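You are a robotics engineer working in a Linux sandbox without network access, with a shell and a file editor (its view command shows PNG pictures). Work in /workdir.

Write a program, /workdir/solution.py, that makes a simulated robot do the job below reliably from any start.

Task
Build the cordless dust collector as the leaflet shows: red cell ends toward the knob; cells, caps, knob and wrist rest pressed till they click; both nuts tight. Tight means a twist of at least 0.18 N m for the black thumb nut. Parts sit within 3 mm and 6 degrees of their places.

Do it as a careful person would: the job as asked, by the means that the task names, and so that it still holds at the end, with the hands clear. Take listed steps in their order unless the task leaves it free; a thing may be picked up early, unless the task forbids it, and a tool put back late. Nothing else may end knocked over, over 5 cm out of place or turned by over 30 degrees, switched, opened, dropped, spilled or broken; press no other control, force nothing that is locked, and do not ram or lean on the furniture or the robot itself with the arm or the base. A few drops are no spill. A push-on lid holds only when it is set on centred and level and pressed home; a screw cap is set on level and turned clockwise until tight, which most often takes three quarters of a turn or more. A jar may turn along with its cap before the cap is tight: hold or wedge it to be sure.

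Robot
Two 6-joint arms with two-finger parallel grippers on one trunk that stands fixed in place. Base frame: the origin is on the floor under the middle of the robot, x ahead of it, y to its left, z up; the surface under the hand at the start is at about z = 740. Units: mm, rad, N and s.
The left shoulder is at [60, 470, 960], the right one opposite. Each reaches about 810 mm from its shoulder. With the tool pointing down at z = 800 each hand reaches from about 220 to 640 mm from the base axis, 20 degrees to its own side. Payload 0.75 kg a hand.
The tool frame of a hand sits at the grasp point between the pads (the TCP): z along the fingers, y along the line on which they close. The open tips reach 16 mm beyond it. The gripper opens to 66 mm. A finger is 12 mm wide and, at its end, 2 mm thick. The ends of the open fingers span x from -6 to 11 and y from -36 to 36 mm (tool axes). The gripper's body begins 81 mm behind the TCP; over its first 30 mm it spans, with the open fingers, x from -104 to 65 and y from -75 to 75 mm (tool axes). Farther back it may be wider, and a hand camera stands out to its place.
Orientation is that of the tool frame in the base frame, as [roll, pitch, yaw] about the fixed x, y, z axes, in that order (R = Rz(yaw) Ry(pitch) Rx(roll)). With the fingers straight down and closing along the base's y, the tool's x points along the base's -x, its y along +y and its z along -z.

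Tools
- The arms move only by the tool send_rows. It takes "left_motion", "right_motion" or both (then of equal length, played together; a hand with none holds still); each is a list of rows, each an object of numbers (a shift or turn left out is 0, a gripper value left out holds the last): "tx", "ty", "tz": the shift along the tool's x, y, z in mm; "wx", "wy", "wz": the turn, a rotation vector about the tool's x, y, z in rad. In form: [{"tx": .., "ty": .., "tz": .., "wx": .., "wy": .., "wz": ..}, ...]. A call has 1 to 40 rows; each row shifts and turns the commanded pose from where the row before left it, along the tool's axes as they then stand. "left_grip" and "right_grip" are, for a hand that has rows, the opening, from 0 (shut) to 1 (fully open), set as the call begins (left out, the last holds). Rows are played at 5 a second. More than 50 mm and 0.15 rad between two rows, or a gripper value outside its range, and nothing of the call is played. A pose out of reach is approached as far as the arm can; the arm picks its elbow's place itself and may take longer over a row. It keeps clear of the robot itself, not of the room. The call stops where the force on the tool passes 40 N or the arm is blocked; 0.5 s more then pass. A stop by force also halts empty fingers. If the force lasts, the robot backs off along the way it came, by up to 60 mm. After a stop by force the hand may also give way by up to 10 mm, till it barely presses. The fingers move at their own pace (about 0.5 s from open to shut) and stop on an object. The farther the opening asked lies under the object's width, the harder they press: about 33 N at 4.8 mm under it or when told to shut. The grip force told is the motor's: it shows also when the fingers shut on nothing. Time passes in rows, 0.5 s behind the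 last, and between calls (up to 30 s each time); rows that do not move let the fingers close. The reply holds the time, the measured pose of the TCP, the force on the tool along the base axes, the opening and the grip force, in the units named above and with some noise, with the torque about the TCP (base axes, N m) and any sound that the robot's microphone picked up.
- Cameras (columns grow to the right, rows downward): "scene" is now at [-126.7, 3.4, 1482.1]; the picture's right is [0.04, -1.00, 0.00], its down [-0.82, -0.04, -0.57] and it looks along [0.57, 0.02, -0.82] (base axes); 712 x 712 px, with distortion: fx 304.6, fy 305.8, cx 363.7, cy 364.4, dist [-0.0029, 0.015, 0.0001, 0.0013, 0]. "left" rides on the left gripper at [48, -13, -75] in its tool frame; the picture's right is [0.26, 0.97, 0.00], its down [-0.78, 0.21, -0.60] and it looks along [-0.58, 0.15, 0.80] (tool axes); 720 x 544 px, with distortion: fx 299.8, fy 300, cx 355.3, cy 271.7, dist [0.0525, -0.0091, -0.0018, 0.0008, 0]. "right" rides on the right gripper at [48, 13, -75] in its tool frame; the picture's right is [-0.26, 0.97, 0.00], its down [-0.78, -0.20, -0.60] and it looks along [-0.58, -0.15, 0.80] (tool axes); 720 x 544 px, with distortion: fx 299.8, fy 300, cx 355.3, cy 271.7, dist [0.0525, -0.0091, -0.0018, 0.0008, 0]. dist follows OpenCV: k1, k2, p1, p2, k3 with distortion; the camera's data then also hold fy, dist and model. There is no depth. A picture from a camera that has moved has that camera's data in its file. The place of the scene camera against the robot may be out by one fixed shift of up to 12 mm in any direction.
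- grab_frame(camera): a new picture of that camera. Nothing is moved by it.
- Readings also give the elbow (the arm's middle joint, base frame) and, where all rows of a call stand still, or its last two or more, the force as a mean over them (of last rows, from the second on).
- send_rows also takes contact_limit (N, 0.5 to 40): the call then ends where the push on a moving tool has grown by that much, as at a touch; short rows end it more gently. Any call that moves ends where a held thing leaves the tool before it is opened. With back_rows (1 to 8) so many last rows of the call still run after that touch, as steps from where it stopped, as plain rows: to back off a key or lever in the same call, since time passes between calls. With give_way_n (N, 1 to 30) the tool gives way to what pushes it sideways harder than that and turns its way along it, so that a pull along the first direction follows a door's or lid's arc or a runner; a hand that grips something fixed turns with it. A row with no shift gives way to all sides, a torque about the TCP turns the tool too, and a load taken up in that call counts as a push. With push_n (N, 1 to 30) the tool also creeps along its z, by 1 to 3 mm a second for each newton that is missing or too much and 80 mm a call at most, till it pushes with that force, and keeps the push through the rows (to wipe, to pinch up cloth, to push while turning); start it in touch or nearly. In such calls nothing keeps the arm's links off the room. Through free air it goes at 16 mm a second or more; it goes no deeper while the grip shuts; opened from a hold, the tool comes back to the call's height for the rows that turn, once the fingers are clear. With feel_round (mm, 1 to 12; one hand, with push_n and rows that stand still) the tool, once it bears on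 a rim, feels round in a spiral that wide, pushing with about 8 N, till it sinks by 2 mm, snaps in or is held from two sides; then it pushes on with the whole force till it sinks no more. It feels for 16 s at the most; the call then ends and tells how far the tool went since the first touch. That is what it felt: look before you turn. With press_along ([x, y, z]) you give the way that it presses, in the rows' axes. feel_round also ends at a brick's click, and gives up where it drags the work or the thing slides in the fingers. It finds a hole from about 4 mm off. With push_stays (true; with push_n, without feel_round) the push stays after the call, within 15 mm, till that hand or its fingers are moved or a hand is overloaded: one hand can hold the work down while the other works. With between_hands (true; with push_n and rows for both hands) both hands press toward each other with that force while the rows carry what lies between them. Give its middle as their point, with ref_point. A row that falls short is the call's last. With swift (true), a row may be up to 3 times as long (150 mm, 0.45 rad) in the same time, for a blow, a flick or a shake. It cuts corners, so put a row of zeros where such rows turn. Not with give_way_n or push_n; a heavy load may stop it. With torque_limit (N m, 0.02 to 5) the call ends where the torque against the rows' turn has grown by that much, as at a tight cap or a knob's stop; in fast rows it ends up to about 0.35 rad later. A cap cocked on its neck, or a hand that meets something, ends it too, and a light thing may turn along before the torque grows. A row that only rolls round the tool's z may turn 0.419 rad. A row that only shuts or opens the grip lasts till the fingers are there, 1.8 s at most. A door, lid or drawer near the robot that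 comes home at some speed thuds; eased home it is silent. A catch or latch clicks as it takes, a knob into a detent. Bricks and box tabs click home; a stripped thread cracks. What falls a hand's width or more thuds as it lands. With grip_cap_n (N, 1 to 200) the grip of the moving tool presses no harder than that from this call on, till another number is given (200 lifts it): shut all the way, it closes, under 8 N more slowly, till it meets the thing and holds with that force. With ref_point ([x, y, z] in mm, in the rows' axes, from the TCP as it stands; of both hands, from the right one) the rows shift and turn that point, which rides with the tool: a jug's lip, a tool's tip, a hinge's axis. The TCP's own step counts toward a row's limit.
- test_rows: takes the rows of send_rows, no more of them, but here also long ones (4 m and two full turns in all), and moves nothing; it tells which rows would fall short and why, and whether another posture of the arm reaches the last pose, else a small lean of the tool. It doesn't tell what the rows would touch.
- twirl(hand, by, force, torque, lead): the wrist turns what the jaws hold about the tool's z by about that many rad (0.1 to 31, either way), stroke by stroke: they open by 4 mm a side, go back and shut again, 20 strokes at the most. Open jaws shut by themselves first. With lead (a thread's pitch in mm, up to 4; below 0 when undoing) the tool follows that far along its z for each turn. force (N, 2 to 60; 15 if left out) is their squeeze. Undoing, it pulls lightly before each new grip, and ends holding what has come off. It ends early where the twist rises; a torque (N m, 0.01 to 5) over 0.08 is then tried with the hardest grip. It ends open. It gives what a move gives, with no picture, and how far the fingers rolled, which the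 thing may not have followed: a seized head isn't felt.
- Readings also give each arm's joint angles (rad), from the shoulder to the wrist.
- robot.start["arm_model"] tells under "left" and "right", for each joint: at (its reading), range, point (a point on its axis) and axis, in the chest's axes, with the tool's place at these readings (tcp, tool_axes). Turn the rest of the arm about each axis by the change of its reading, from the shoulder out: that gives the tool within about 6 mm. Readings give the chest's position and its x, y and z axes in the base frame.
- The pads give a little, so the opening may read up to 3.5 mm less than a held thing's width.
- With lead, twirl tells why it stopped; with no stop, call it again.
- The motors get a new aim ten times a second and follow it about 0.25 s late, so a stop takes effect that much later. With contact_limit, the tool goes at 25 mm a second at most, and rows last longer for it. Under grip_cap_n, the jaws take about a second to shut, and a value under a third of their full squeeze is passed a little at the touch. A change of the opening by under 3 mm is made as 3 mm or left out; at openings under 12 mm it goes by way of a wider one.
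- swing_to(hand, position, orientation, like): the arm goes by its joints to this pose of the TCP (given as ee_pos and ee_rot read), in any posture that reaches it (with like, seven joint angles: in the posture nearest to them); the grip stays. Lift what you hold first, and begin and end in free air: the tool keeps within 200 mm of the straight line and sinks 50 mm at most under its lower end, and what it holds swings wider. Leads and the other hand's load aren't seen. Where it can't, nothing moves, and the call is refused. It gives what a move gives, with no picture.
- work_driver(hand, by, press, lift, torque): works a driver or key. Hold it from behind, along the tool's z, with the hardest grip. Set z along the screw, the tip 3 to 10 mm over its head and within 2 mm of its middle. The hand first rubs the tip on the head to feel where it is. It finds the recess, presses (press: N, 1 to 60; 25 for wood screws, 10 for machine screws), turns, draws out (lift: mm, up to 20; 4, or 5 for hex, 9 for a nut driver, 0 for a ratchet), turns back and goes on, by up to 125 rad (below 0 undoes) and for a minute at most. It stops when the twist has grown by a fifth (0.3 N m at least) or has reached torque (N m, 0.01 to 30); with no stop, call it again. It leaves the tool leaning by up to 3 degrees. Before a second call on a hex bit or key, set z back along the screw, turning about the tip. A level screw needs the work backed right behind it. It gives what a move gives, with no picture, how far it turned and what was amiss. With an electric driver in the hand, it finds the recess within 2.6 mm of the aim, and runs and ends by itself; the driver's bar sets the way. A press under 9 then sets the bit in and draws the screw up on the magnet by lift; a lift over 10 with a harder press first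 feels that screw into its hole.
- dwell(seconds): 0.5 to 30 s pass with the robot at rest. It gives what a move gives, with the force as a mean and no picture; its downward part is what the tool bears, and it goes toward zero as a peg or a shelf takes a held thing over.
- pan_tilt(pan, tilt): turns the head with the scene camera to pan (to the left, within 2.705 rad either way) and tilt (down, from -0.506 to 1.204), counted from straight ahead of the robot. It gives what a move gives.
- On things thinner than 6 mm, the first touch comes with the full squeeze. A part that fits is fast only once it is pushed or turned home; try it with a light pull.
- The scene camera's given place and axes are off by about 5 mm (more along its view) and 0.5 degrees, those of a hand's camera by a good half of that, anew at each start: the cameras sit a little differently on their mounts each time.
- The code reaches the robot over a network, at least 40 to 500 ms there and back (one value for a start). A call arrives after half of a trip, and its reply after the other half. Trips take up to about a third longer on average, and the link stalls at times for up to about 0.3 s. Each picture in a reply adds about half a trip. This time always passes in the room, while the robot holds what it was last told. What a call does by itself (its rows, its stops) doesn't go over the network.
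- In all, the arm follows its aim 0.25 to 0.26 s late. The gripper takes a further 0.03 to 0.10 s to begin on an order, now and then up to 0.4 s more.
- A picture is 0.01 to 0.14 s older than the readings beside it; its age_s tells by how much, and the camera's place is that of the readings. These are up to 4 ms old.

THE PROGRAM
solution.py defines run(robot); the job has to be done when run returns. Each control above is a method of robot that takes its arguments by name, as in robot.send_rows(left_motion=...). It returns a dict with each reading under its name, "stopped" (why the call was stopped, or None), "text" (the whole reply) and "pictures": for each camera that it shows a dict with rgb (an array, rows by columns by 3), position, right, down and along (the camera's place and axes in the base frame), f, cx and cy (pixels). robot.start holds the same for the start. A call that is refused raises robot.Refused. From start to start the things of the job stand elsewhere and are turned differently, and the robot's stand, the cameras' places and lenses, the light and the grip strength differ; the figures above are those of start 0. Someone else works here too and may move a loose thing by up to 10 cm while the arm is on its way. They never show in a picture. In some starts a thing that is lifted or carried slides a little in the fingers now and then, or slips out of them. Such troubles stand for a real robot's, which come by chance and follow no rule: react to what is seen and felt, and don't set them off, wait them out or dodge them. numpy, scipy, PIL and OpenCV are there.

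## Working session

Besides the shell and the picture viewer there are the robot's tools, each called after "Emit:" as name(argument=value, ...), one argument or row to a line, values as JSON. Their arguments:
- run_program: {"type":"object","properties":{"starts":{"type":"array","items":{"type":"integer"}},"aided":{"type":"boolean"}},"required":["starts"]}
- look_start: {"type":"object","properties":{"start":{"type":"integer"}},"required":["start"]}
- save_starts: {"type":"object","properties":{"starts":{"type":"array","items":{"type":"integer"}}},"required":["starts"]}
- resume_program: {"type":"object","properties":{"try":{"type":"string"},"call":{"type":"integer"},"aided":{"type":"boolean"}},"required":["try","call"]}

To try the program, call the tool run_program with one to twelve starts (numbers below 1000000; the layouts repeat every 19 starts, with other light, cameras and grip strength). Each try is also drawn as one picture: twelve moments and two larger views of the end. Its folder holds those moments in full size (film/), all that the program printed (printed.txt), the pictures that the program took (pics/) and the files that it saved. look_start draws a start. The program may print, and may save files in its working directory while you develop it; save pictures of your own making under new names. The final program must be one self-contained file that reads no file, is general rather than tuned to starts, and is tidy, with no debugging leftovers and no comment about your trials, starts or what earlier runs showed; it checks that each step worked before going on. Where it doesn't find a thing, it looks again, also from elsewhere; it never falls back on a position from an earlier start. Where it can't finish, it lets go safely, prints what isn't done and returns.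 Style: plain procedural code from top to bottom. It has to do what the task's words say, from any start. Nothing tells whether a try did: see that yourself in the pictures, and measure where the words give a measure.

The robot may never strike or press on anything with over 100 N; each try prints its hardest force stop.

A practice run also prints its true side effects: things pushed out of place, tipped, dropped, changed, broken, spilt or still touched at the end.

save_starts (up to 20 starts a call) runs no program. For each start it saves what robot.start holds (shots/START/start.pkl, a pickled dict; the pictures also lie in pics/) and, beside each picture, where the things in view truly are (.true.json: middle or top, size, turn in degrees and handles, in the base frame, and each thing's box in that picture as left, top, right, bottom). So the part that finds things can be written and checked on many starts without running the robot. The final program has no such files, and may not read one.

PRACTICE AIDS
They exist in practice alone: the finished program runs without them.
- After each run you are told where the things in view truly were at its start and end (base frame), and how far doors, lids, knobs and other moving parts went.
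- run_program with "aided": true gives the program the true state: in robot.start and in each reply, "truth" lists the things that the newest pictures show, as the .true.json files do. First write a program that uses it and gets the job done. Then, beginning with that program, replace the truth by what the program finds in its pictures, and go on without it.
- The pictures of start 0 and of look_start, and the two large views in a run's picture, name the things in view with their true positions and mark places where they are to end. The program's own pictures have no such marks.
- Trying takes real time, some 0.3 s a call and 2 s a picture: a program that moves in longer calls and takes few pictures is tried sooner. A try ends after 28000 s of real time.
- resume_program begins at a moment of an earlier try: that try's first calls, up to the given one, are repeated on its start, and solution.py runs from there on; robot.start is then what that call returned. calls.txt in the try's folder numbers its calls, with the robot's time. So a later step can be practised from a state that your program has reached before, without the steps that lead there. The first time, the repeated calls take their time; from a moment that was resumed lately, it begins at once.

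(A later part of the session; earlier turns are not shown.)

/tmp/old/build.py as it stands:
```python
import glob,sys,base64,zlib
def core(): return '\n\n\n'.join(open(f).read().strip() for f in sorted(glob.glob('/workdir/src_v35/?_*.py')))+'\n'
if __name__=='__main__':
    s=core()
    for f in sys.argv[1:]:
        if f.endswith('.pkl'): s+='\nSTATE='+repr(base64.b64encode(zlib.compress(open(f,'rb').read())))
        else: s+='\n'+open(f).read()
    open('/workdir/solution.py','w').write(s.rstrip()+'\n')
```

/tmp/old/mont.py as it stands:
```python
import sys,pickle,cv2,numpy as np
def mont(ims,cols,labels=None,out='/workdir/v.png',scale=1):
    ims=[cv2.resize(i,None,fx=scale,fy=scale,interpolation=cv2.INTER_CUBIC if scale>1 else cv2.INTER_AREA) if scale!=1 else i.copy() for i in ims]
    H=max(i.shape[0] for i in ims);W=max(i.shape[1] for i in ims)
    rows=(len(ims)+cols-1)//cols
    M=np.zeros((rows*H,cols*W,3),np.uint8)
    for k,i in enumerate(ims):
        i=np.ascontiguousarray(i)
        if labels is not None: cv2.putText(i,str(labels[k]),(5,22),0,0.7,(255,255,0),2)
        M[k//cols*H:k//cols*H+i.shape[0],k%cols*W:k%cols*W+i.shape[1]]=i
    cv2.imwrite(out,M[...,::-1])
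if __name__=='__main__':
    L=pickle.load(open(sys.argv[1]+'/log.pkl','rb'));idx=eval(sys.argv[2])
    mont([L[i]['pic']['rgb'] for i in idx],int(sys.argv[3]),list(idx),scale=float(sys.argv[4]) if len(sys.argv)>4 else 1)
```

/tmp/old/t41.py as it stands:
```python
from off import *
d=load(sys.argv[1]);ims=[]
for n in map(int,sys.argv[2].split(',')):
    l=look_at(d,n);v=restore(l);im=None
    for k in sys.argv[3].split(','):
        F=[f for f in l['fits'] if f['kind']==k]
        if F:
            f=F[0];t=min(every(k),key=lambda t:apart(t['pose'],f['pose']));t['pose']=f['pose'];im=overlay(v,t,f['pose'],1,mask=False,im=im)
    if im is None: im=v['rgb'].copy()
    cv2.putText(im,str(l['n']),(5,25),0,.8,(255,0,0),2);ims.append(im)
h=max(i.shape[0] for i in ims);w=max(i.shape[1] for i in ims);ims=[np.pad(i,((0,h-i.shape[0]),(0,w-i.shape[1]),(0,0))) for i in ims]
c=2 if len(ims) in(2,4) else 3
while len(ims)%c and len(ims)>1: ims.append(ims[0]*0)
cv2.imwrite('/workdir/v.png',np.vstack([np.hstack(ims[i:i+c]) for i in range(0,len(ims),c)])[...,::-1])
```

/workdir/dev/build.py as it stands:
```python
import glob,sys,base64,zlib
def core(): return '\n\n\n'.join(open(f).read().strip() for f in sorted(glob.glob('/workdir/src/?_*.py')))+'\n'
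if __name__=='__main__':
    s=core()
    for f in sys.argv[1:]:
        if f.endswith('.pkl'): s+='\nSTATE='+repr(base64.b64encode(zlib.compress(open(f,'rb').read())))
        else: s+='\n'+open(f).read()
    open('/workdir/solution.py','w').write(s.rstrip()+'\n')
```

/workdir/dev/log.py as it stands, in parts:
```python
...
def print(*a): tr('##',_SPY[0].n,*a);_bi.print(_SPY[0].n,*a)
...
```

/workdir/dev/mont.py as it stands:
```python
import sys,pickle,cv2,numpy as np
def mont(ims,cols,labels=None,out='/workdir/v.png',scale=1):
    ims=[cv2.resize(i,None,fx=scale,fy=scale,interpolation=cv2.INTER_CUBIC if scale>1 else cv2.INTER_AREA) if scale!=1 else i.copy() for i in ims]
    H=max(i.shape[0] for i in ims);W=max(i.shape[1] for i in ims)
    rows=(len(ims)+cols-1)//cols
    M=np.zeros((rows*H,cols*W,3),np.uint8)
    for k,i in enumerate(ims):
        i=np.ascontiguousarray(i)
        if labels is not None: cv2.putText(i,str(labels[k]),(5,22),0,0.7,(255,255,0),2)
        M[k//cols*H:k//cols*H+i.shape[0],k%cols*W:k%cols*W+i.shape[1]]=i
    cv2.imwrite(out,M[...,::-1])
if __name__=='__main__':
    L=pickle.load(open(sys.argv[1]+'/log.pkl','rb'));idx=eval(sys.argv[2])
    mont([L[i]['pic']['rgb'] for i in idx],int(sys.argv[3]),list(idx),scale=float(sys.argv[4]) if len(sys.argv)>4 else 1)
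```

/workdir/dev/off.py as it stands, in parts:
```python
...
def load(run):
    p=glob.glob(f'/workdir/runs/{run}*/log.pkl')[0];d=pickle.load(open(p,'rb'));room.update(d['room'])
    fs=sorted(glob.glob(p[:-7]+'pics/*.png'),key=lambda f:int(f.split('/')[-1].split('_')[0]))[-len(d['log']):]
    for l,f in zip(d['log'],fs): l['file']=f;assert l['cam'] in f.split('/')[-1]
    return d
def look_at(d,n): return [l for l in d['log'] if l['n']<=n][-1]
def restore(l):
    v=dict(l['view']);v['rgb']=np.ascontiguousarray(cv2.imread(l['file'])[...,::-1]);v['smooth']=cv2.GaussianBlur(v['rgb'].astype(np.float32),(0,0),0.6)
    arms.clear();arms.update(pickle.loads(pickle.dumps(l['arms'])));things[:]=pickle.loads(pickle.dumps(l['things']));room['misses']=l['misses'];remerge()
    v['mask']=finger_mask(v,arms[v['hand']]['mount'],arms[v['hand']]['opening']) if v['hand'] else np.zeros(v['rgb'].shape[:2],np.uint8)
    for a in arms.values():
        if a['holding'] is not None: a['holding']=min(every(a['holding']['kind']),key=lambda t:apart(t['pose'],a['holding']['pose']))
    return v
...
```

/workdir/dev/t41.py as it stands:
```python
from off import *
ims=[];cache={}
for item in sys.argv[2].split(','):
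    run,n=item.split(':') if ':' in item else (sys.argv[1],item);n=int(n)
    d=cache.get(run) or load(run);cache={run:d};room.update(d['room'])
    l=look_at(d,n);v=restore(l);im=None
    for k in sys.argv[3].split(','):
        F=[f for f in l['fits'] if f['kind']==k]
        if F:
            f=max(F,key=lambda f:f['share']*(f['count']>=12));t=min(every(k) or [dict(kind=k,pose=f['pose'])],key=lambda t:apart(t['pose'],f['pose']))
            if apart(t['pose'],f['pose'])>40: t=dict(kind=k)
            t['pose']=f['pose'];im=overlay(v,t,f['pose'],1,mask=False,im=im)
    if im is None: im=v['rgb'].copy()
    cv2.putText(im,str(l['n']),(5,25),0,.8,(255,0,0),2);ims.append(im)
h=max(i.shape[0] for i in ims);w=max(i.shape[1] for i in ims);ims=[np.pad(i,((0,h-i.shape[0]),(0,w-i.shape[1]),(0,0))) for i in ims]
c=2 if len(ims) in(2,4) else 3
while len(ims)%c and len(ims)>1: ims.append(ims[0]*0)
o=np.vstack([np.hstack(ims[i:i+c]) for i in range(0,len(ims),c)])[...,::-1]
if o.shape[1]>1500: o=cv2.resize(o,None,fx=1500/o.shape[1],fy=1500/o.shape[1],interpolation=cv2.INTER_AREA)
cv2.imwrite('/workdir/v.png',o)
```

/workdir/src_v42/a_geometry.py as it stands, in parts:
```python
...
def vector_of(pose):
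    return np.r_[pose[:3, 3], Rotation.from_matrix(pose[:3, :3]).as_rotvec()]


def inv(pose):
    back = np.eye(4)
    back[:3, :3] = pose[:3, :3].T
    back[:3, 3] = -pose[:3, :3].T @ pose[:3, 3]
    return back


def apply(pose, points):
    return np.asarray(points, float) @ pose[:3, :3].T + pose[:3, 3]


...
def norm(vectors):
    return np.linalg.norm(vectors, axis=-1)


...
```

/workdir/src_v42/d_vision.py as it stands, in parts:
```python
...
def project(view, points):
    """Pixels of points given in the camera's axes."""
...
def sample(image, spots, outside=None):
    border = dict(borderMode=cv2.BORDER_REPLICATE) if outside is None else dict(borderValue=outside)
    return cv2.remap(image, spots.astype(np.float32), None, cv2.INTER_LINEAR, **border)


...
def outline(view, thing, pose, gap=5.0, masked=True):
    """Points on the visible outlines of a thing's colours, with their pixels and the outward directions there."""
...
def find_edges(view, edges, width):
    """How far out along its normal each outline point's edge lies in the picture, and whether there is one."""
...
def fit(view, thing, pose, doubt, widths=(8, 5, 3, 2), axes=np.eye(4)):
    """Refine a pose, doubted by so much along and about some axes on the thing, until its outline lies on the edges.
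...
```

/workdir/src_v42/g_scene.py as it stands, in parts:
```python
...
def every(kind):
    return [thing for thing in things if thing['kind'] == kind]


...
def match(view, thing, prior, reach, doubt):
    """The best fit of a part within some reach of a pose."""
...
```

View /workdir/v.png

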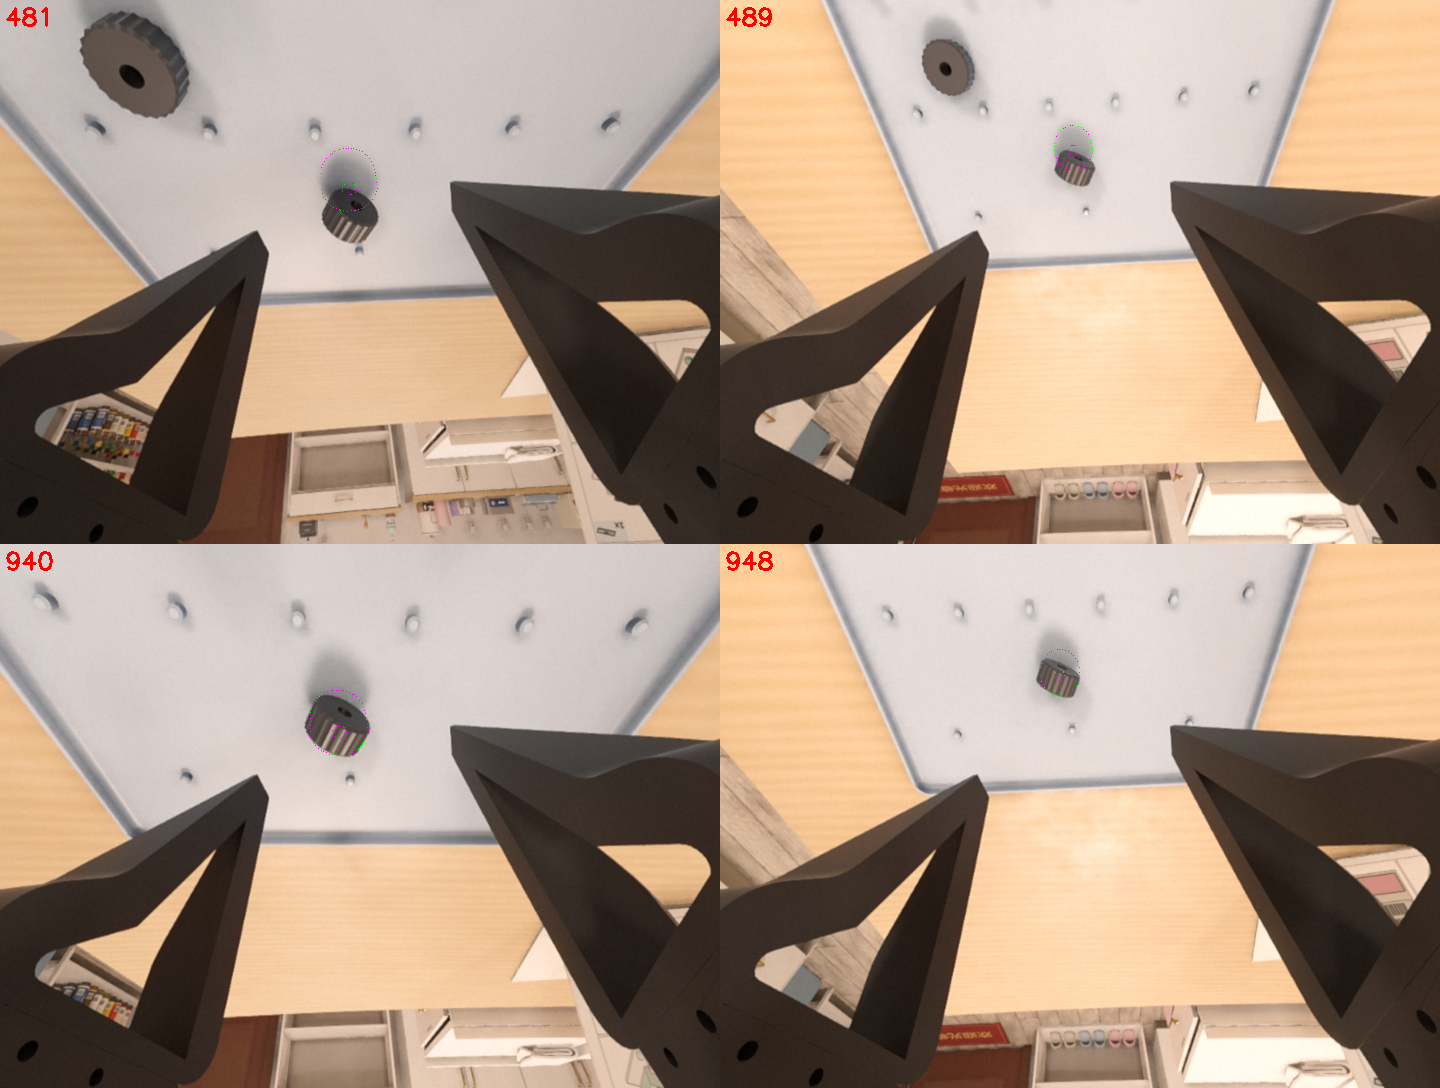

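```bash
cd /workdir; sed -n '/PLAN knob/,/PLAN rest/p' runs/044_start86/trace.txt | cut -c1-200; cd dev; python3 t41.py 044_start86 150,182,233,260,304,335 nut 2>&1 | tail -5
```

```text
PLAN knob cost 1.3 right lean 21 along 0 [574.0 -460.0] ->  [126.0 -54.0] call 301 t 544.5
 notice 304 knob True 1.00/35 [574.0 -460.0 744.0] [20.7 -12.5 0.2] tilt 0.0
  tray [0.9 3.1 0.0 0.0 0.0 -0.2]
 grasp 313 [1.2 -0.8 0.3 -0.2 -0.3 0.0] 25.1
  held 0.66/23 [-1.6 -1.5 -7.6 -0.0 9.7 0.0]
  push 5 325 [0.5 2.0 10.6] -> [0.8 1.5 10.7] F [1.8 0.6 9.0]
  TEXT 326 the right : [-1.4, -4.5, -11.4] | row 3 (right hand): sank
  at [0.4 0.0 -0.6 0.8 1.1 -0.0]
  TEXT 328 heard: snap
  push 10 328 [0.4 0.0 -0.6] -> [-0.3 -1.4 -1.8] F [2.3 0.0 11.6]
CP 332 install knob
PLAN rest cost 0.1 right lean 0 along 0 [408.0 -346.0] ->  [-18.0 -54.0] call 332 t 609.0
```

View /workdir/v.png

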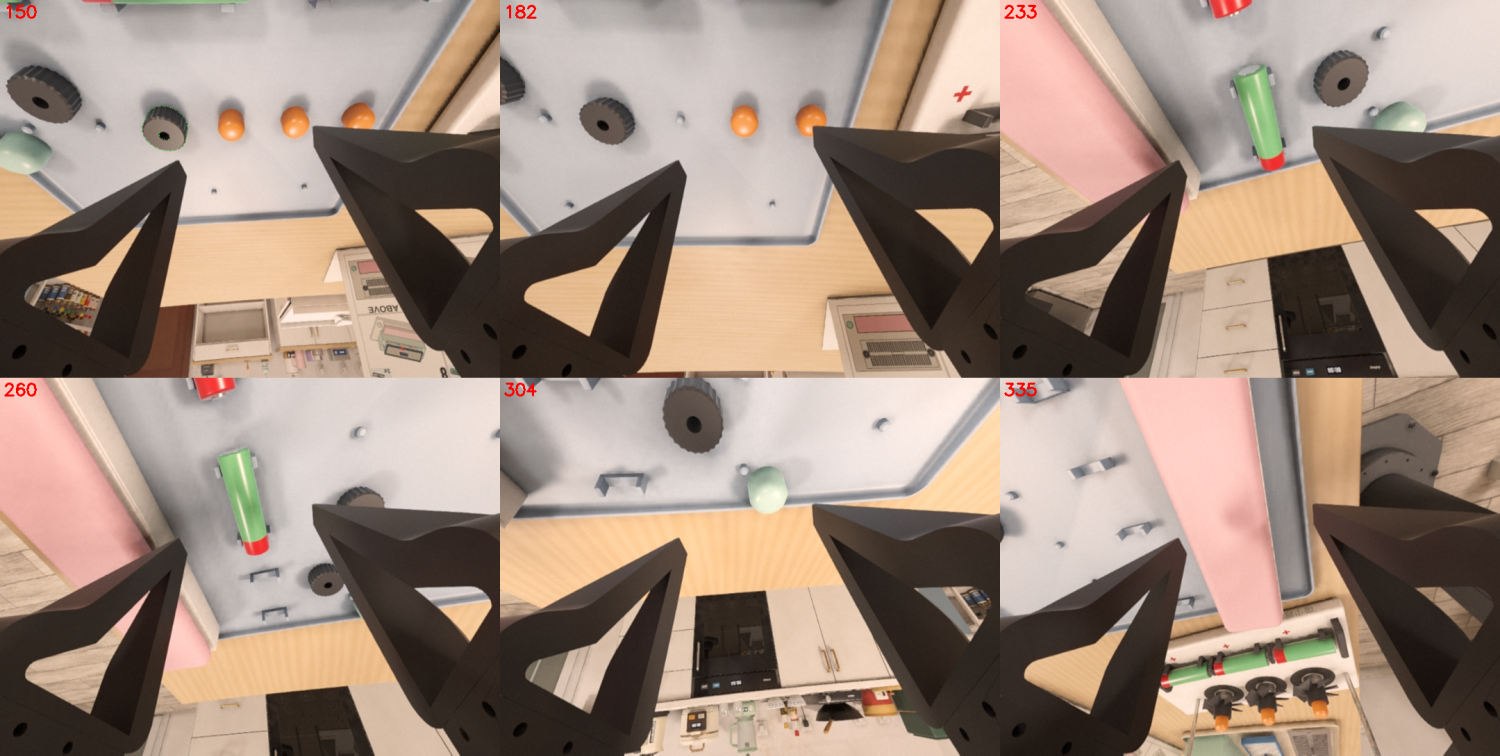

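```bash
cd /workdir; ls runs/044_start86/film; sed -n '/CP 359/,/PLAN housing/p' runs/044_start86/trace.txt | cut -c1-200; cat dev/off.py | head -60; sed -n '476,484p' runs/044_start86/calls.txt | cut -c1-200
```

```text
00_0s.png
01_115s.png
02_305s.png
03_601s.png
04_1029s.png
05_1561s.png
06_2156s.png
07_2433s.png
08_2761s.png
09_2957s.png
10_3185s.png
11_3562s.png
CP 359 install rest
DRAG? 79.5 1 110j -7.4
 grasp 367 [0.1 0.1 -0.2 -0.0 0.1 -0.1] 24.1
  base 0.89/264 [-1.9 0.0 0.1 0.2 0.2 -2.8]
 dragged [5.8 109.9] -10.1
DRAG? 2.8 2 (-10+20j) 4.4
 grasp 385 [-0.2 1.2 -1.1 0.2 0.2 0.0] 24.8
  base 0.78/194 [1.6 -1.0 -0.7 0.1 -0.1 0.8]
 dragged [-8.7 16.3] 5.2
DRAG? -0.0 0 0j 0.0
CP 391 arrange ('housing', 'filter', 'grille', 'nut')
PLAN housing cost 1.6 left lean 21 along 0 [656.0 262.0] ->  [-18.0 40.0] call 391 t 708.8
import sys,pickle,time,json,glob;sys.path.insert(0,'/workdir/dev')
import build
from mont import mont
exec(compile(build.core(),'core','exec'))
np.set_printoptions(suppress=True,linewidth=170,precision=2)
def newarms():
    for h in HANDS: arms[h]=dict(offset=np.zeros(6),shift=np.zeros(3),mount=MOUNT[h],trim=np.zeros(6))
def overlay(view,thing,pose,sc=1,mask=True,im=None):
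    e=outline(view,thing,pose,gap=3)
    if im is None:
        im=cv2.resize(view['rgb'],None,fx=sc,fy=sc,interpolation=cv2.INTER_CUBIC)
        if mask:
            c,_=cv2.findContours(cv2.resize(view['mask'],None,fx=sc,fy=sc),cv2.RETR_LIST,cv2.CHAIN_APPROX_NONE);cv2.drawContours(im,c,-1,(255,255,0),1)
    if len(e['spots']):
        o,c=find_edges(view,e,2)
        for u,k in zip(e['spots'],c&(abs(o)<1.2)): cv2.circle(im,tuple(np.round((u+.5)*sc-.5).astype(int)),1 if sc>1 else 0,(0,255,0) if k else (255,0,255),-1)
    return im
def load(run):
    p=glob.glob(f'/workdir/runs/{run}*/log.pkl')[0];d=pickle.load(open(p,'rb'));room.update(d['room'])
    fs=sorted(glob.glob(p[:-7]+'pics/*.png'),key=lambda f:int(f.split('/')[-1].split('_')[0]))[-len(d['log']):]
    for l,f in zip(d['log'],fs): l['file']=f;assert l['cam'] in f.split('/')[-1]
    return d
def look_at(d,n): return [l for l in d['log'] if l['n']<=n][-1]
def restore(l):
    v=dict(l['view']);v['rgb']=np.ascontiguousarray(cv2.imread(l['file'])[...,::-1]);v['smooth']=cv2.GaussianBlur(v['rgb'].astype(np.float32),(0,0),0.6)
    arms.clear();arms.update(pickle.loads(pickle.dumps(l['arms'])));things[:]=pickle.loads(pickle.dumps(l['things']));room['misses']=l['misses'];remerge()
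    v['mask']=finger_mask(v,arms[v['hand']]['mount'],arms[v['hand']]['opening']) if v['hand'] else np.zeros(v['rgb'].shape[:2],np.uint8)
    for a in arms.values():
        if a['holding'] is not None: a['holding']=min(every(a['holding']['kind']),key=lambda t:apart(t['pose'],a['holding']['pose']))
    return v
def remerge():
    SHAPES['base']=base_shape()
    if not every('base'): return
    for k,s in every('base')[0].pop('parts',[]): build_in(dict(kind=k),s)
476 847.1 s send_rows
477 848.5 s send_rows
478 849.1 s grab_frame
479 855.1 s send_rows
480 859.5 s send_rows
481 860.0 s grab_frame
482 861.9 s send_rows
483 863.7 s send_rows
484 867.3 s send_rows
```

View /workdir/runs/044_start86/film.png

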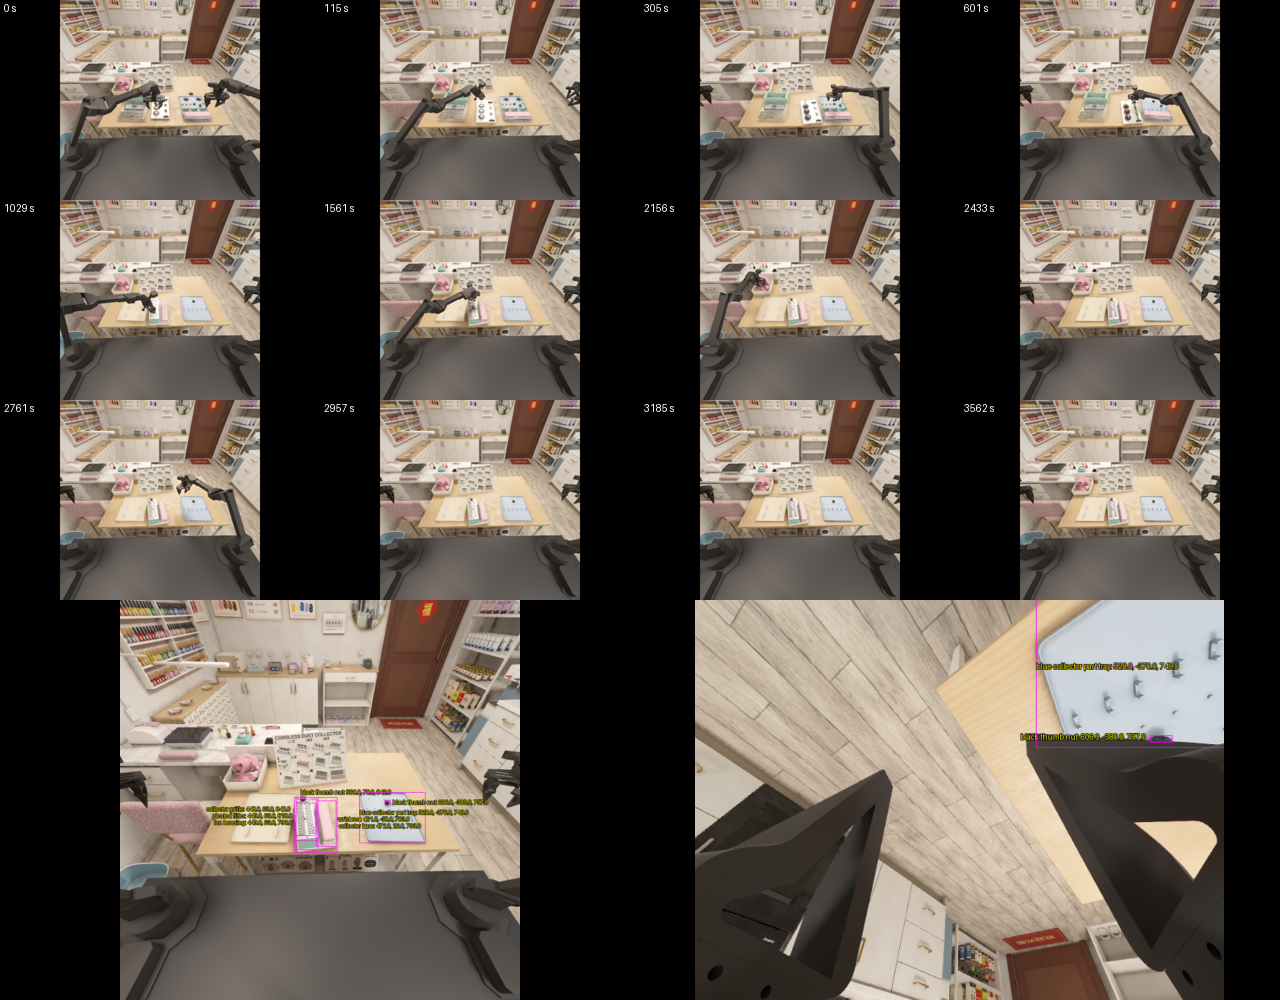

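```bash
cd /workdir/dev; cat > t61.py <<'EOF'
from off import *
d=load('044_start86');ims=[]
for l in d['log']:
    if 260<=l['n']<=481:
        v=restore(l)
        p=apply(inv(v['camera']),[[590,-378,750.]])[0]
        u=project(v,p[None])[0]
        if p[2]>20 and 0<u[0]<v['rgb'].shape[1] and 0<u[1]<v['rgb'].shape[0] and norm(p[:2])<1.7*p[2]:
            im=cv2.getRectSubPix(v['rgb'],(200,200),tuple(map(float,u)));cv2.putText(im,str(l['n']),(5,25),0,.8,(255,0,0),2);ims.append(im)
for f in ('02_305s','03_601s','04_1029s'):
    im=cv2.imread(f'/workdir/runs/044_start86/film/{f}.png')[...,::-1];s=im.shape[1]/400
    im=cv2.resize(cv2.getRectSubPix(np.ascontiguousarray(im),(int(90*s),int(90*s)),(272*s,213*s)),(200,200),interpolation=cv2.INTER_CUBIC);cv2.putText(im,f,(5,25),0,.6,(255,0,0),2);ims.append(im)
while len(ims)%5: ims.append(ims[0]*0)
cv2.imwrite('/workdir/v.png',np.vstack([np.hstack(ims[i:i+5]) for i in range(0,len(ims),5)])[...,::-1])
EOF
python3 t61.py
```

```text
(no output)
```

View /workdir/v.png

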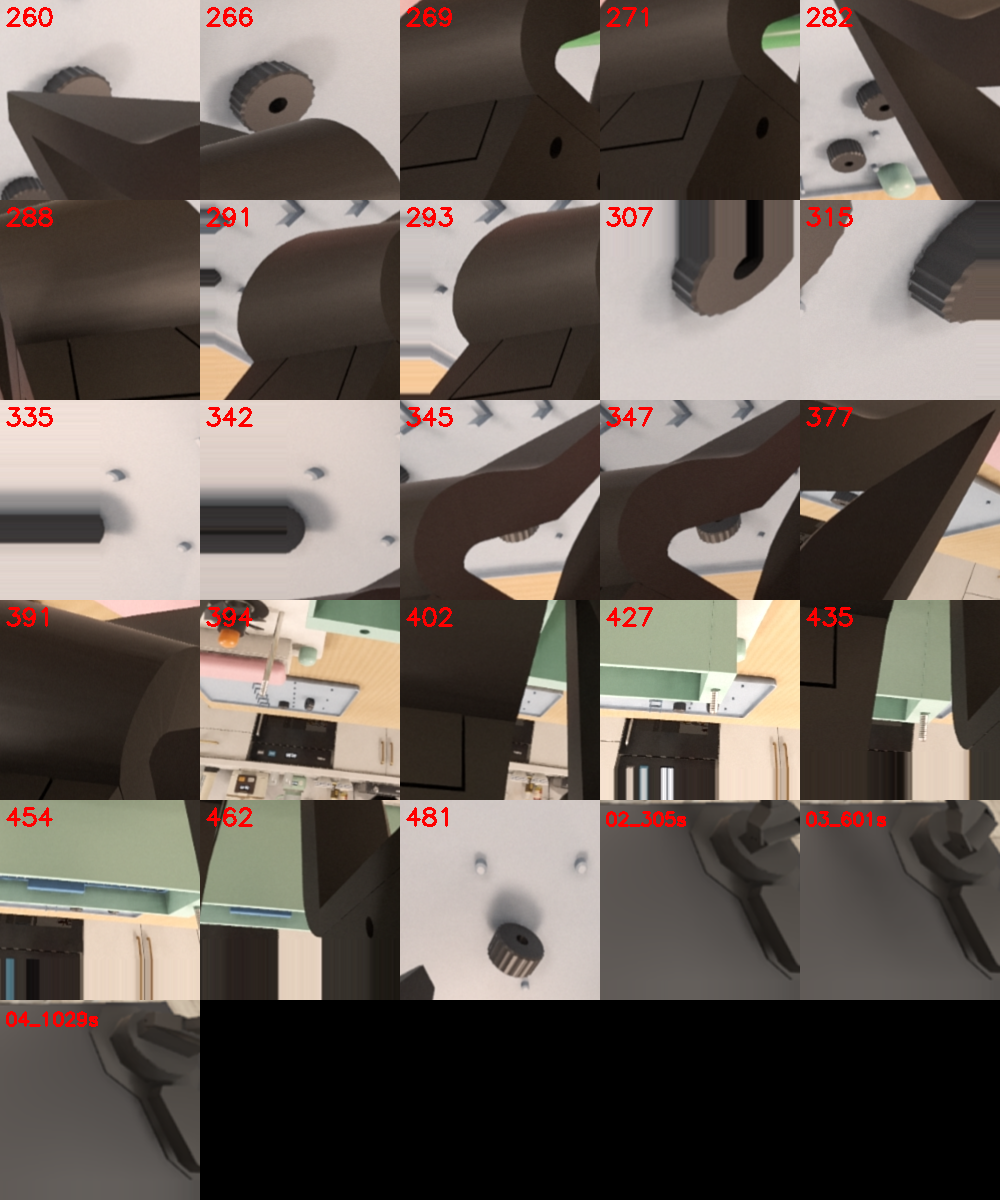

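```bash
cd /workdir; sed -n '/CP .* arrange (.housing/,/install housing/p' runs/044_start83/trace.txt | cut -c1-200; cd dev; python3 t41.py 044_start83 337,345,347,361,363,408 housing
```

```text
CP 332 arrange ('housing', 'filter', 'grille', 'nut')
PLAN housing cost 0.3 left lean 8 along 0 [602.0 272.0] ->  [-18.0 40.0] call 332 t 471.5
 notice 337 housing False 0.44/105 [602.0 272.0 744.0] [0.0 0.0 0.0] tilt 0.0
## 337 Trying again: the housing is not where it was.
 confirm 345 housing True 0.75/214 [602.0 272.0 744.0] [-2.2 -4.4 -3.0] tilt 1.0
 SEARCHED 345 housing ['[599.8 267.6 741.0]']
PLAN housing cost 3.1 left lean 27 along 0 [599.8 267.6] ->  [-18.0 40.0] call 345 t 510.8
 notice 347 housing False 0.55/65 [599.8 267.6 741.0] [0.0 0.0 0.0] tilt 1.0
## 347 Trying again: the housing is not where it was.
 confirm 355 housing False 0.55/150 [599.8 267.6 741.0] [0.0 0.0 0.0] tilt 1.0
 confirm 361 housing True 0.99/231 [602.0 284.0 744.0] [-2.1 -16.4 -3.3] tilt 0.0
 SEARCHED 361 housing ['[599.9 267.6 740.7]']
PLAN housing cost 0.3 left lean 8 along 0 [599.9 267.6] ->  [-18.0 40.0] call 361 t 554.4
 notice 363 housing False 0.45/81 [599.9 267.6 740.7] [0.0 0.0 0.0] tilt 0.0
## 363 Trying again: the housing is not where it was.
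 confirm 371 housing True 0.82/254 [599.9 267.6 740.7] [0.1 0.1 0.2] tilt 1.0
 SEARCHED 371 housing ['[600.1 267.8 740.9]']
PLAN housing cost 3.2 left lean 27 along 0 [600.1 267.8] ->  [-18.0 40.0] call 371 t 581.1
 notice 373 housing False 0.57/74 [600.1 267.8 740.9] [0.0 0.0 0.0] tilt 1.0
## 373 Trying again: the housing is not where it was.
 confirm 381 housing False 0.57/153 [600.1 267.8 740.9] [0.0 0.0 0.0] tilt 1.0
 confirm 387 housing True 0.63/146 [602.0 284.0 744.0] [-1.9 -15.8 -3.3] tilt 0.0
 SEARCHED 387 housing ['[600.1 268.2 740.7]']
PLAN housing cost 0.3 left lean 8 along 0 [600.1 268.2] ->  [-18.0 40.0] call 387 t 622.5
 notice 389 housing False 0.59/135 [600.1 268.2 740.7] [0.0 0.0 0.0] tilt 0.0
## 389 Trying again: the housing is not where it was.
 confirm 397 housing True 0.70/222 [600.1 268.2 740.7] [-0.6 -0.6 0.1] tilt 1.0
 SEARCHED 397 housing ['[599.5 267.6 740.8]']
PLAN housing cost 3.2 left lean 27 along 0 [599.5 267.6] ->  [-18.0 40.0] call 397 t 651.1
 notice 399 housing False 0.54/70 [599.5 267.6 740.8] [0.0 0.0 0.0] tilt 1.0
## 399 Trying again: the housing is not where it was.
 confirm 407 housing False 0.52/171 [599.5 267.6 740.8] [0.0 0.0 0.0] tilt 1.0
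 confirm 413 housing True 0.74/249 [602.0 284.0 744.0] [-2.5 -15.7 -3.4] tilt 1.0
 SEARCHED 413 housing ['[599.5 268.3 740.6]']
PLAN housing cost 0.3 left lean 8 along 0 [599.5 268.3] ->  [-18.0 40.0] call 413 t 694.5
 grasp 421 [1.3 -0.2 1.2 -0.1 -0.3 0.5] 3.4
  held 0.64/45 [-0.2 -0.0 -0.4 0.1 0.1 -0.1]
  held 0.62/45 [-0.1 0.0 -0.0 0.0 0.0 -0.0]
  push 5 433 [0.9 -1.4 86.0] -> [-1.0 1.4 78.4] F [-4.1 4.3 -0.3]
  push 4 444 [-1.2 -0.1 1.4] -> [-0.9 1.0 -0.9] F [1.0 -3.0 5.5]
  off_seat 448 housing 0.9 0.65/136 [0.3 0.4 -0.3 0.1 0.3 -0.2] 
CP 448 install housing
```

View /workdir/v.png

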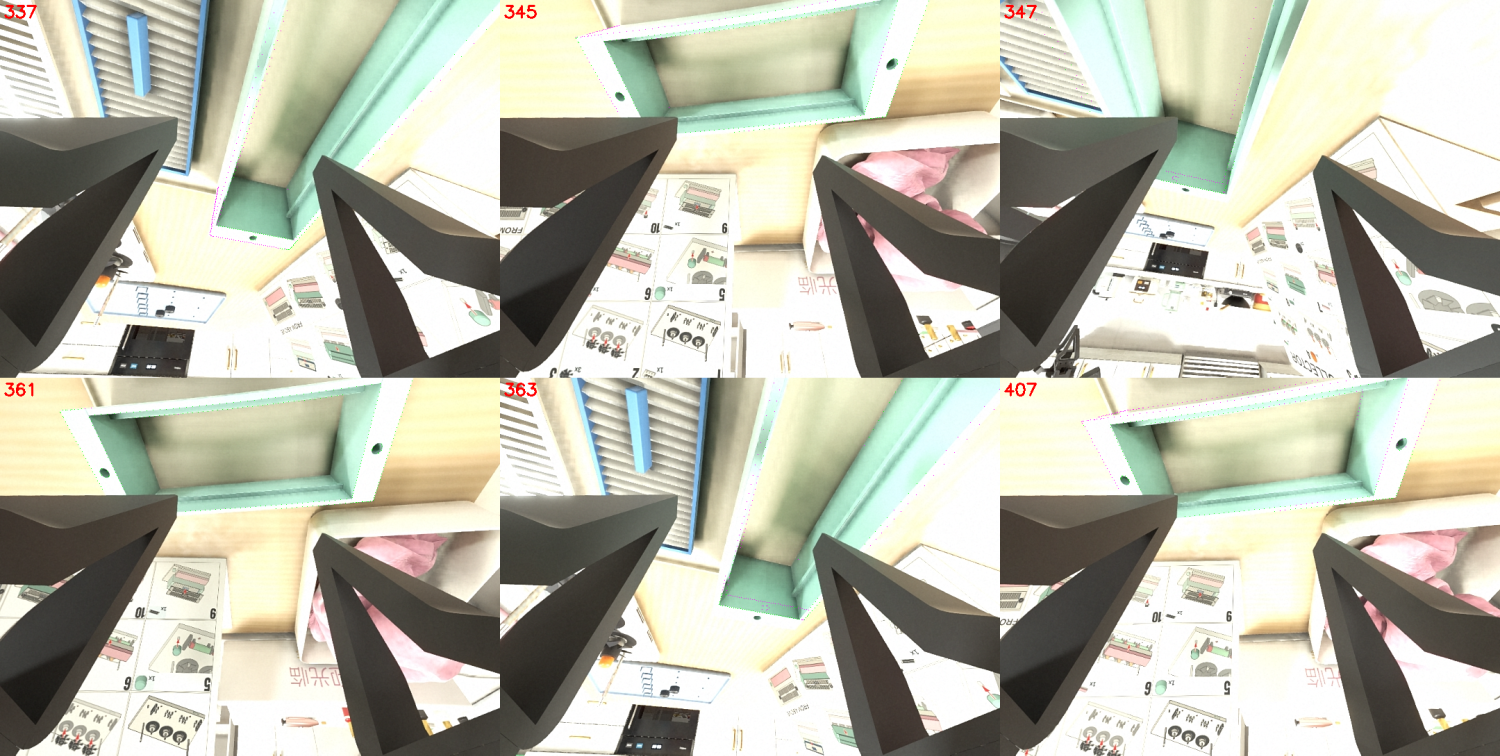

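```bash
cd /workdir/dev; cat > t62.py <<'EOF'
from off import *
d=load('044_start83')
l=look_at(d,363);restore(l);good=every('housing')[0]['pose'].copy()
for n in (337,345,347,355,361,363,371,373,381,387,389,397,399,407,413,416):
    l=look_at(d,n);v=restore(l)
    t=(every('housing') or [dict(kind='housing')])[0];t['pose']=good
    doubt=[4,4,1.5,.005,.005,.1]
    f=fit(v,t,good,doubt)
    m=match(v,t,good,18,doubt)
    e=outline(v,t,f['pose'])
    o,c=find_edges(v,e,2);ag=c&(abs(o)<1.2)
    ins=sample(v['smooth'],(e['spots']-2*e['normal'])[None])[0];out=sample(v['smooth'],(e['spots']+2*e['normal'])[None])[0]
    g=(ins[:,:2].min(1)>240)&(out[:,:2].min(1)>240)
    print(l['n'],f"direct {f['share']:.2f}/{f['count']}",vector_of(inv(good)@f['pose'])[:3].round(1),f"match {m['share']:.2f}",vector_of(inv(good)@m['pose'])[:3].round(1),'glare',g.mean().round(2),'glare&~agree',(g&~ag).mean().round(2),{k:(round(ag[e['colour']==k].mean(),2),int((e['colour']==k).sum())) for k in set(e['colour'])})
EOF
python3 t62.py
```

```text
337 direct 0.45/106 [-2.9 -0.8 -1.6] match 0.40 [16.5 -0.6 -1.4] glare 0.57 glare&~agree 0.45 {np.str_('face'): (np.float64(0.55), 175), np.str_('mint'): (np.float64(0.07), 54), np.str_('hole'): (np.float64(1.0), 5)}
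345 direct 0.75/215 [0.  0.3 0.2] match 0.76 [0.  0.3 0.2] glare 0.28 glare&~agree 0.18 {np.str_('face'): (np.float64(0.76), 220), np.str_('mint'): (np.float64(0.69), 54), np.str_('hole'): (np.float64(1.0), 11)}
347 direct 0.50/68 [ 0.2  0.8 -0.5] match 0.52 [19.5  7.2 -0.5] glare 0.35 glare&~agree 0.35 {np.str_('face'): (np.float64(0.37), 109), np.str_('mint'): (np.float64(1.0), 22), np.str_('hole'): (np.float64(1.0), 5)}
355 direct 0.38/121 [0.  0.  0.8] match 0.40 [0.1 0.1 0.7] glare 0.38 glare&~agree 0.34 {np.str_('face'): (np.float64(0.43), 217), np.str_('mint'): (np.float64(0.25), 93), np.str_('hole'): (np.float64(0.67), 12)}
361 direct 0.99/232 [0.  0.1 0. ] match 0.99 [ 0.   0.1 -0. ] glare 0.14 glare&~agree 0.0 {np.str_('face'): (np.float64(0.99), 179), np.str_('mint'): (np.float64(0.98), 43), np.str_('hole'): (np.float64(1.0), 12)}
363 direct 0.34/77 [-0.5  0.6 -0.1] match 0.26 [14.5  1.6 -2.7] glare 0.57 glare&~agree 0.51 {np.str_('face'): (np.float64(0.43), 170), np.str_('mint'): (np.float64(0.0), 51), np.str_('hole'): (np.float64(1.0), 6)}
371 direct 0.82/254 [ 0.1 -0.1  0.2] match 0.82 [ 0.1 -0.1  0.2] glare 0.2 glare&~agree 0.1 {np.str_('face'): (np.float64(0.87), 209), np.str_('mint'): (np.float64(0.67), 90), np.str_('hole'): (np.float64(1.0), 11)}
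373 direct 0.78/105 [-0.2  0.6 -0.6] match 0.49 [19.2  6.6 -0.3] glare 0.31 glare&~agree 0.18 {np.str_('face'): (np.float64(0.7), 108), np.str_('mint'): (np.float64(1.0), 21), np.str_('hole'): (np.float64(1.0), 5)}
381 direct 0.39/119 [0.5 0.3 0.4] match 0.41 [0.4 0.3 0.6] glare 0.33 glare&~agree 0.29 {np.str_('face'): (np.float64(0.45), 208), np.str_('mint'): (np.float64(0.19), 86), np.str_('hole'): (np.float64(0.67), 12)}
387 direct 0.48/156 [ 0.6  0.3 -0. ] match 0.47 [ 0.6  0.3 -0. ] glare 0.31 glare&~agree 0.25 {np.str_('face'): (np.float64(0.59), 218), np.str_('mint'): (np.float64(0.14), 96), np.str_('hole'): (np.float64(1.0), 11)}
389 direct 0.57/132 [-0.2  0.9  0.3] match 0.58 [-0.3  0.8  0.2] glare 0.43 glare&~agree 0.27 {np.str_('face'): (np.float64(0.69), 172), np.str_('mint'): (np.float64(0.19), 52), np.str_('hole'): (np.float64(1.0), 6)}
397 direct 0.70/224 [0.  0.4 0. ] match 0.70 [0.  0.4 0. ] glare 0.22 glare&~agree 0.13 {np.str_('face'): (np.float64(0.82), 214), np.str_('mint'): (np.float64(0.39), 94), np.str_('hole'): (np.float64(1.0), 11)}
399 direct 0.72/96 [-0.1  0.5 -0.7] match 0.48 [3.3 3.2 0.7] glare 0.31 glare&~agree 0.23 {np.str_('face'): (np.float64(0.61), 108), np.str_('mint'): (np.float64(1.0), 21), np.str_('hole'): (np.float64(1.0), 5)}
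407 direct 0.50/163 [0.4 0.5 0.5] match 0.51 [0.4 0.6 0.5] glare 0.31 glare&~agree 0.27 {np.str_('face'): (np.float64(0.56), 218), np.str_('mint'): (np.float64(0.3), 94), np.str_('hole'): (np.float64(1.0), 12)}
413 direct 0.73/248 [ 0.7  0.5 -0.2] match 0.73 [ 0.7  0.5 -0.2] glare 0.21 glare&~agree 0.1 {np.str_('face'): (np.float64(0.84), 219), np.str_('mint'): (np.float64(0.48), 109), np.str_('hole'): (np.float64(1.0), 12)}
415 direct 0.74/168 [-0.   0.9  0. ] match 0.76 [-0.2  0.9 -0. ] glare 0.34 glare&~agree 0.16 {np.str_('face'): (np.float64(0.83), 168), np.str_('mint'): (np.float64(0.52), 52), np.str_('hole'): (np.float64(1.0), 5)}
```

```bash
cd /workdir; for s in 77 79 86; do echo "=== $s"; grep -B9 -A4 '## .*base is not where' runs/044_start$s/trace.txt | cut -c1-170; done; echo ==== 87; sed -n '/call 2[0-9][0-9] /,/install knob/p' runs/044_start87/trace.txt | cut -c1-170 | head -70
```

```text
=== 77
 grasp 739 [0.9 0.3 0.1 -0.5 -0.1 0.3] 24.5
  TEXT 740 row 13 (right hand): the torque grew by the amount asked
  stroke 740 h 0.2 0.79/38 turned 0.87 True tq -0.24 moved [-0.4 -3.3 -0.5] base [415.4 -55.8 -4.9]
 grasp 749 [0.7 0.3 0.2 0.1 -0.1 -0.1] 24.8
  stroke 756 h 0.1 0.84/42 turned 0.47 True tq 0.28 0.23 0.14 0.35 0.44 0.5 0.6 moved [-0.7 -4.1 -1.2] base [414.9 -56.9 -4.9]
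CP 758 install nut
PLAN nut cost 1.5 right lean 8 along 0 [502.3 -421.3] ->  [-130.5 40.0] call 758 t 1105.0
  tray [1.1 2.3 0.0 0.0 0.0 0.2]
 grasp 765 [0.7 -0.7 0.3 -0.1 -0.0 -0.2] 24.8
## 770 Trying again: the base is not where it was.
  base 0.74/234 [0.5 -2.2 -1.1 -0.0 0.2 0.6]
PLAN nut cost 1.9 right lean 8 along 0 [501.6 -420.1] ->  [-130.5 40.0] call 783 t 1146.5
 grasp 790 [0.8 0.8 1.1 0.2 0.0 -0.3] 24.8
  held 1.00/47 [-0.1 -1.3 -0.0 -2.0 -0.0 -0.0]
=== 79
 grasp 680 [0.2 0.1 -0.1 0.1 -0.1 -0.1] 24.5
  stroke 683 h 2.4 0.73/38 turned 5.66 False tq 0.14 0.15 0.17 moved [0.2 -0.1 -1.0] base [363.3 19.4 4.4]
  base 0.60/56 [-0.3 -1.3 -0.1 -0.2 -0.0 -0.2]
 grasp 693 [0.8 -0.2 -1.0 0.1 -0.1 0.2] 24.8
  stroke 696 h 1.4 0.71/39 turned 5.67 False tq 0.15 0.16 0.11 moved [-0.1 0.5 -1.0] base [363.1 18.1 4.1]
  base 0.58/60 [0.2 0.6 0.4 0.1 -0.0 -0.0]
 grasp 706 [0.6 -0.4 -0.0 -0.0 -0.2 -0.0] 24.8
  TEXT 708 row 40 (left hand): the held thing left the tool
  stroke 708 h 0.6 0.72/38 turned 5.52 True tq 0.13 -0.03 moved [9.5 -1.3 0.2] base [363.3 18.7 4.1]
## 715 Trying again: the base is not where it was.
  base 0.84/218 [-6.3 3.3 0.3 -0.0 0.1 -2.1]
STROKE right 0 5.74
 grasp 729 [0.7 0.1 0.6 -0.0 -0.1 0.3] 24.5
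  TEXT 730 row 3 (right hand): the torque grew by the amount asked
=== 86
 grasp 502 [-0.9 0.3 -0.5 0.1 0.1 0.0] 24.4
  base 0.55/130 [-0.7 -0.5 -0.0 -0.1 -0.0 0.1]
PLAN nut cost 1.8 left lean 27 along 0 [395.9 53.0] ->  [94.5 40.0] call 513 t 924.9
 grasp 521 [0.6 1.3 0.5 -0.0 -0.2 -0.3] 24.8
  base 0.43/52 [1.5 -0.7 0.1 0.2 -0.1 -0.0]
  push 5 532 [3.2 0.6 13.1] -> [1.6 1.7 12.9] F [-6.9 6.0 7.7]
  TEXT 533 the left : [3.4, -1.7, -0.3]
  push 5 543 [0.5 -0.4 13.4] -> [0.6 -0.7 13.2] F [1.7 -2.1 8.9]
  TEXT 544 the left : [-2.7, 3.1, -6.1] | row 3 (left hand): sank
## 545 Trying again: the base is not where it was.
  base 0.73/204 [0.3 3.4 -1.0 -0.1 0.0 2.2]
PLAN nut cost 1.8 left lean 27 along 0 [396.1 55.3] ->  [94.5 40.0] call 558 t 1024.2
  tray [-6.3 -3.2 0.0 0.0 0.0 1.2]
 grasp 565 [-0.3 -1.5 0.5 -0.4 -0.1 0.0] 24.8
==== 87
PLAN cell cost 4.2 right lean 8 along 0 [522.0 -356.0] -> stop [56.0 -54.0] call 206 t 289.5
  tray [-2.5 4.0 0.0 0.0 0.0 0.0]
 cramped [0]
 replan
PLAN cell cost 4.4 right lean 8 along 0 [510.0 -258.0] -> stop [56.0 -54.0] call 209 t 297.7
 grasp 217 [0.3 0.3 1.2 0.2 -0.2 0.1] 16.5
## 218 Trying again: the cell slipped out.
 confirm 228 cell True 0.98/46 [505.3 -262.4 756.1] [1.2 -1.4 1.2] tilt 0.0
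 SEARCHED 228 cell ['[507.3 -173.7 757.3]', '[517.6 -358.7 751.6]', '[506.5 -263.9 757.3]']
PLAN cell cost 5.0 right lean 9 along 0 [507.3 -173.7] -> stop [56.0 -54.0] call 228 t 335.5
 grasp 235 [0.7 1.1 0.3 0.0 -0.1 0.0] 16.5
PLAN cell cost 1.8 left lean 15 along 0 [452.3 -18.1] ->  [56.0 -54.0] call 247 t 361.7
 grasp 259 [0.2 4.2 -3.0 0.5 0.4 0.1] 16.5
  push 5 271 [0.7 0.1 7.8] -> [-0.3 -0.0 5.9] F [1.0 -1.6 6.6]
  TEXT 272 the left : [0.2, -0.1, -5.0] | heard: snap | row 3 (left hand): sank
CP 276 install cell
PLAN cell cost 10.2 right lean 27 along 0 [506.5 -263.9] ->  [-18.0 -54.0] call 276 t 398.8
 grasp 287 [1.5 1.1 0.3 0.4 -0.3 -0.0] 16.5
  push 5 299 [-0.4 -0.3 6.9] -> [-0.9 -0.2 4.0] F [3.7 6.7 6.6]
  TEXT 301 heard: snap
  push 10 301 [-0.0 0.4 2.2] -> [-0.4 -0.2 0.7] F [-3.7 -1.2 13.4]
CP 304 install cell
PLAN cell cost 8.3 right lean 8 along 0 [517.6 -358.7] ->  [-92.0 -54.0] call 304 t 441.1
## 312 Trying again: the fingers did not get down beside the cell.
PLAN cell cost 16.3 right lean 8 along 0 [520.8 -358.2] ->  [-92.0 -54.0] call 317 t 461.9
## 326 Trying again: the fingers did not get down beside the cell.
PLAN cell cost 18.2 right lean 14 along 15 [523.3 -358.5] ->  [-92.0 -54.0] call 331 t 487.7
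## 345 Trying again: the fingers did not get down beside the cell.
PLAN cell cost 16.5 right lean 7 along -15 [523.4 -357.7] ->  [-92.0 -54.0] call 350 t 525.1
  tray [-2.3 -0.3 0.0 0.0 0.0 -0.5]
 DREW 361 [523.4 -357.7 751.9] -> [524.1 -330.8 752.8]
PLAN cell cost 0.4 right lean 8 along 0 [524.1 -330.8] ->  [-92.0 -54.0] call 361 t 545.7
 notice 364 cell True 0.96/66 [524.1 -330.8 752.8] [-3.5 -22.6 -0.5] tilt 2.0
 cramped [0, 15]
 replan
PLAN cell cost 8.4 right lean 10 along 0 [520.6 -353.4] ->  [-92.0 -54.0] call 364 t 549.6
 grasp 373 [0.2 -0.3 0.8 -0.1 -0.0 -0.3] 16.5
  push 5 385 [-0.2 -0.3 7.6] -> [-0.8 -0.3 6.2] F [-0.6 0.1 9.0]
  TEXT 386 the right : [0.0, 0.1, -5.5] | heard: snap | row 3 (right hand): sank
CP 390 install cell
PLAN knob cost 5.9 right lean 8 along 0 [576.5 -368.7] -> stop [126.0 -54.0] call 390 t 587.1
  tray [4.5 -1.0 0.0 0.0 0.0 0.0]
 grasp 398 [1.5 -0.2 0.2 0.2 -0.3 -0.1] 22.7
PLAN knob cost 2.5 left lean 15 along 0 [447.1 -17.8] ->  [126.0 -54.0] call 409 t 611.8
 grasp 417 [-0.9 -0.9 2.1 -0.1 0.2 0.1] 22.7
  push 5 429 [0.3 0.4 8.5] -> [0.1 0.2 8.4] F [2.1 -0.7 6.9]
  push 10 431 [0.3 -0.7 0.7] -> [-0.3 -0.4 0.2] F [6.3 -4.6 12.6]
  push 18 432 [-0.3 -0.4 0.2] -> [-0.5 -0.5 0.1] F [1.9 -4.2 18.2]
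  TEXT 433 heard: snap
  push 26 433 [-0.5 -0.5 0.1] -> [-0.4 -0.4 -0.9] F [8.3 -8.9 21.7]
CP 436 install knob
```

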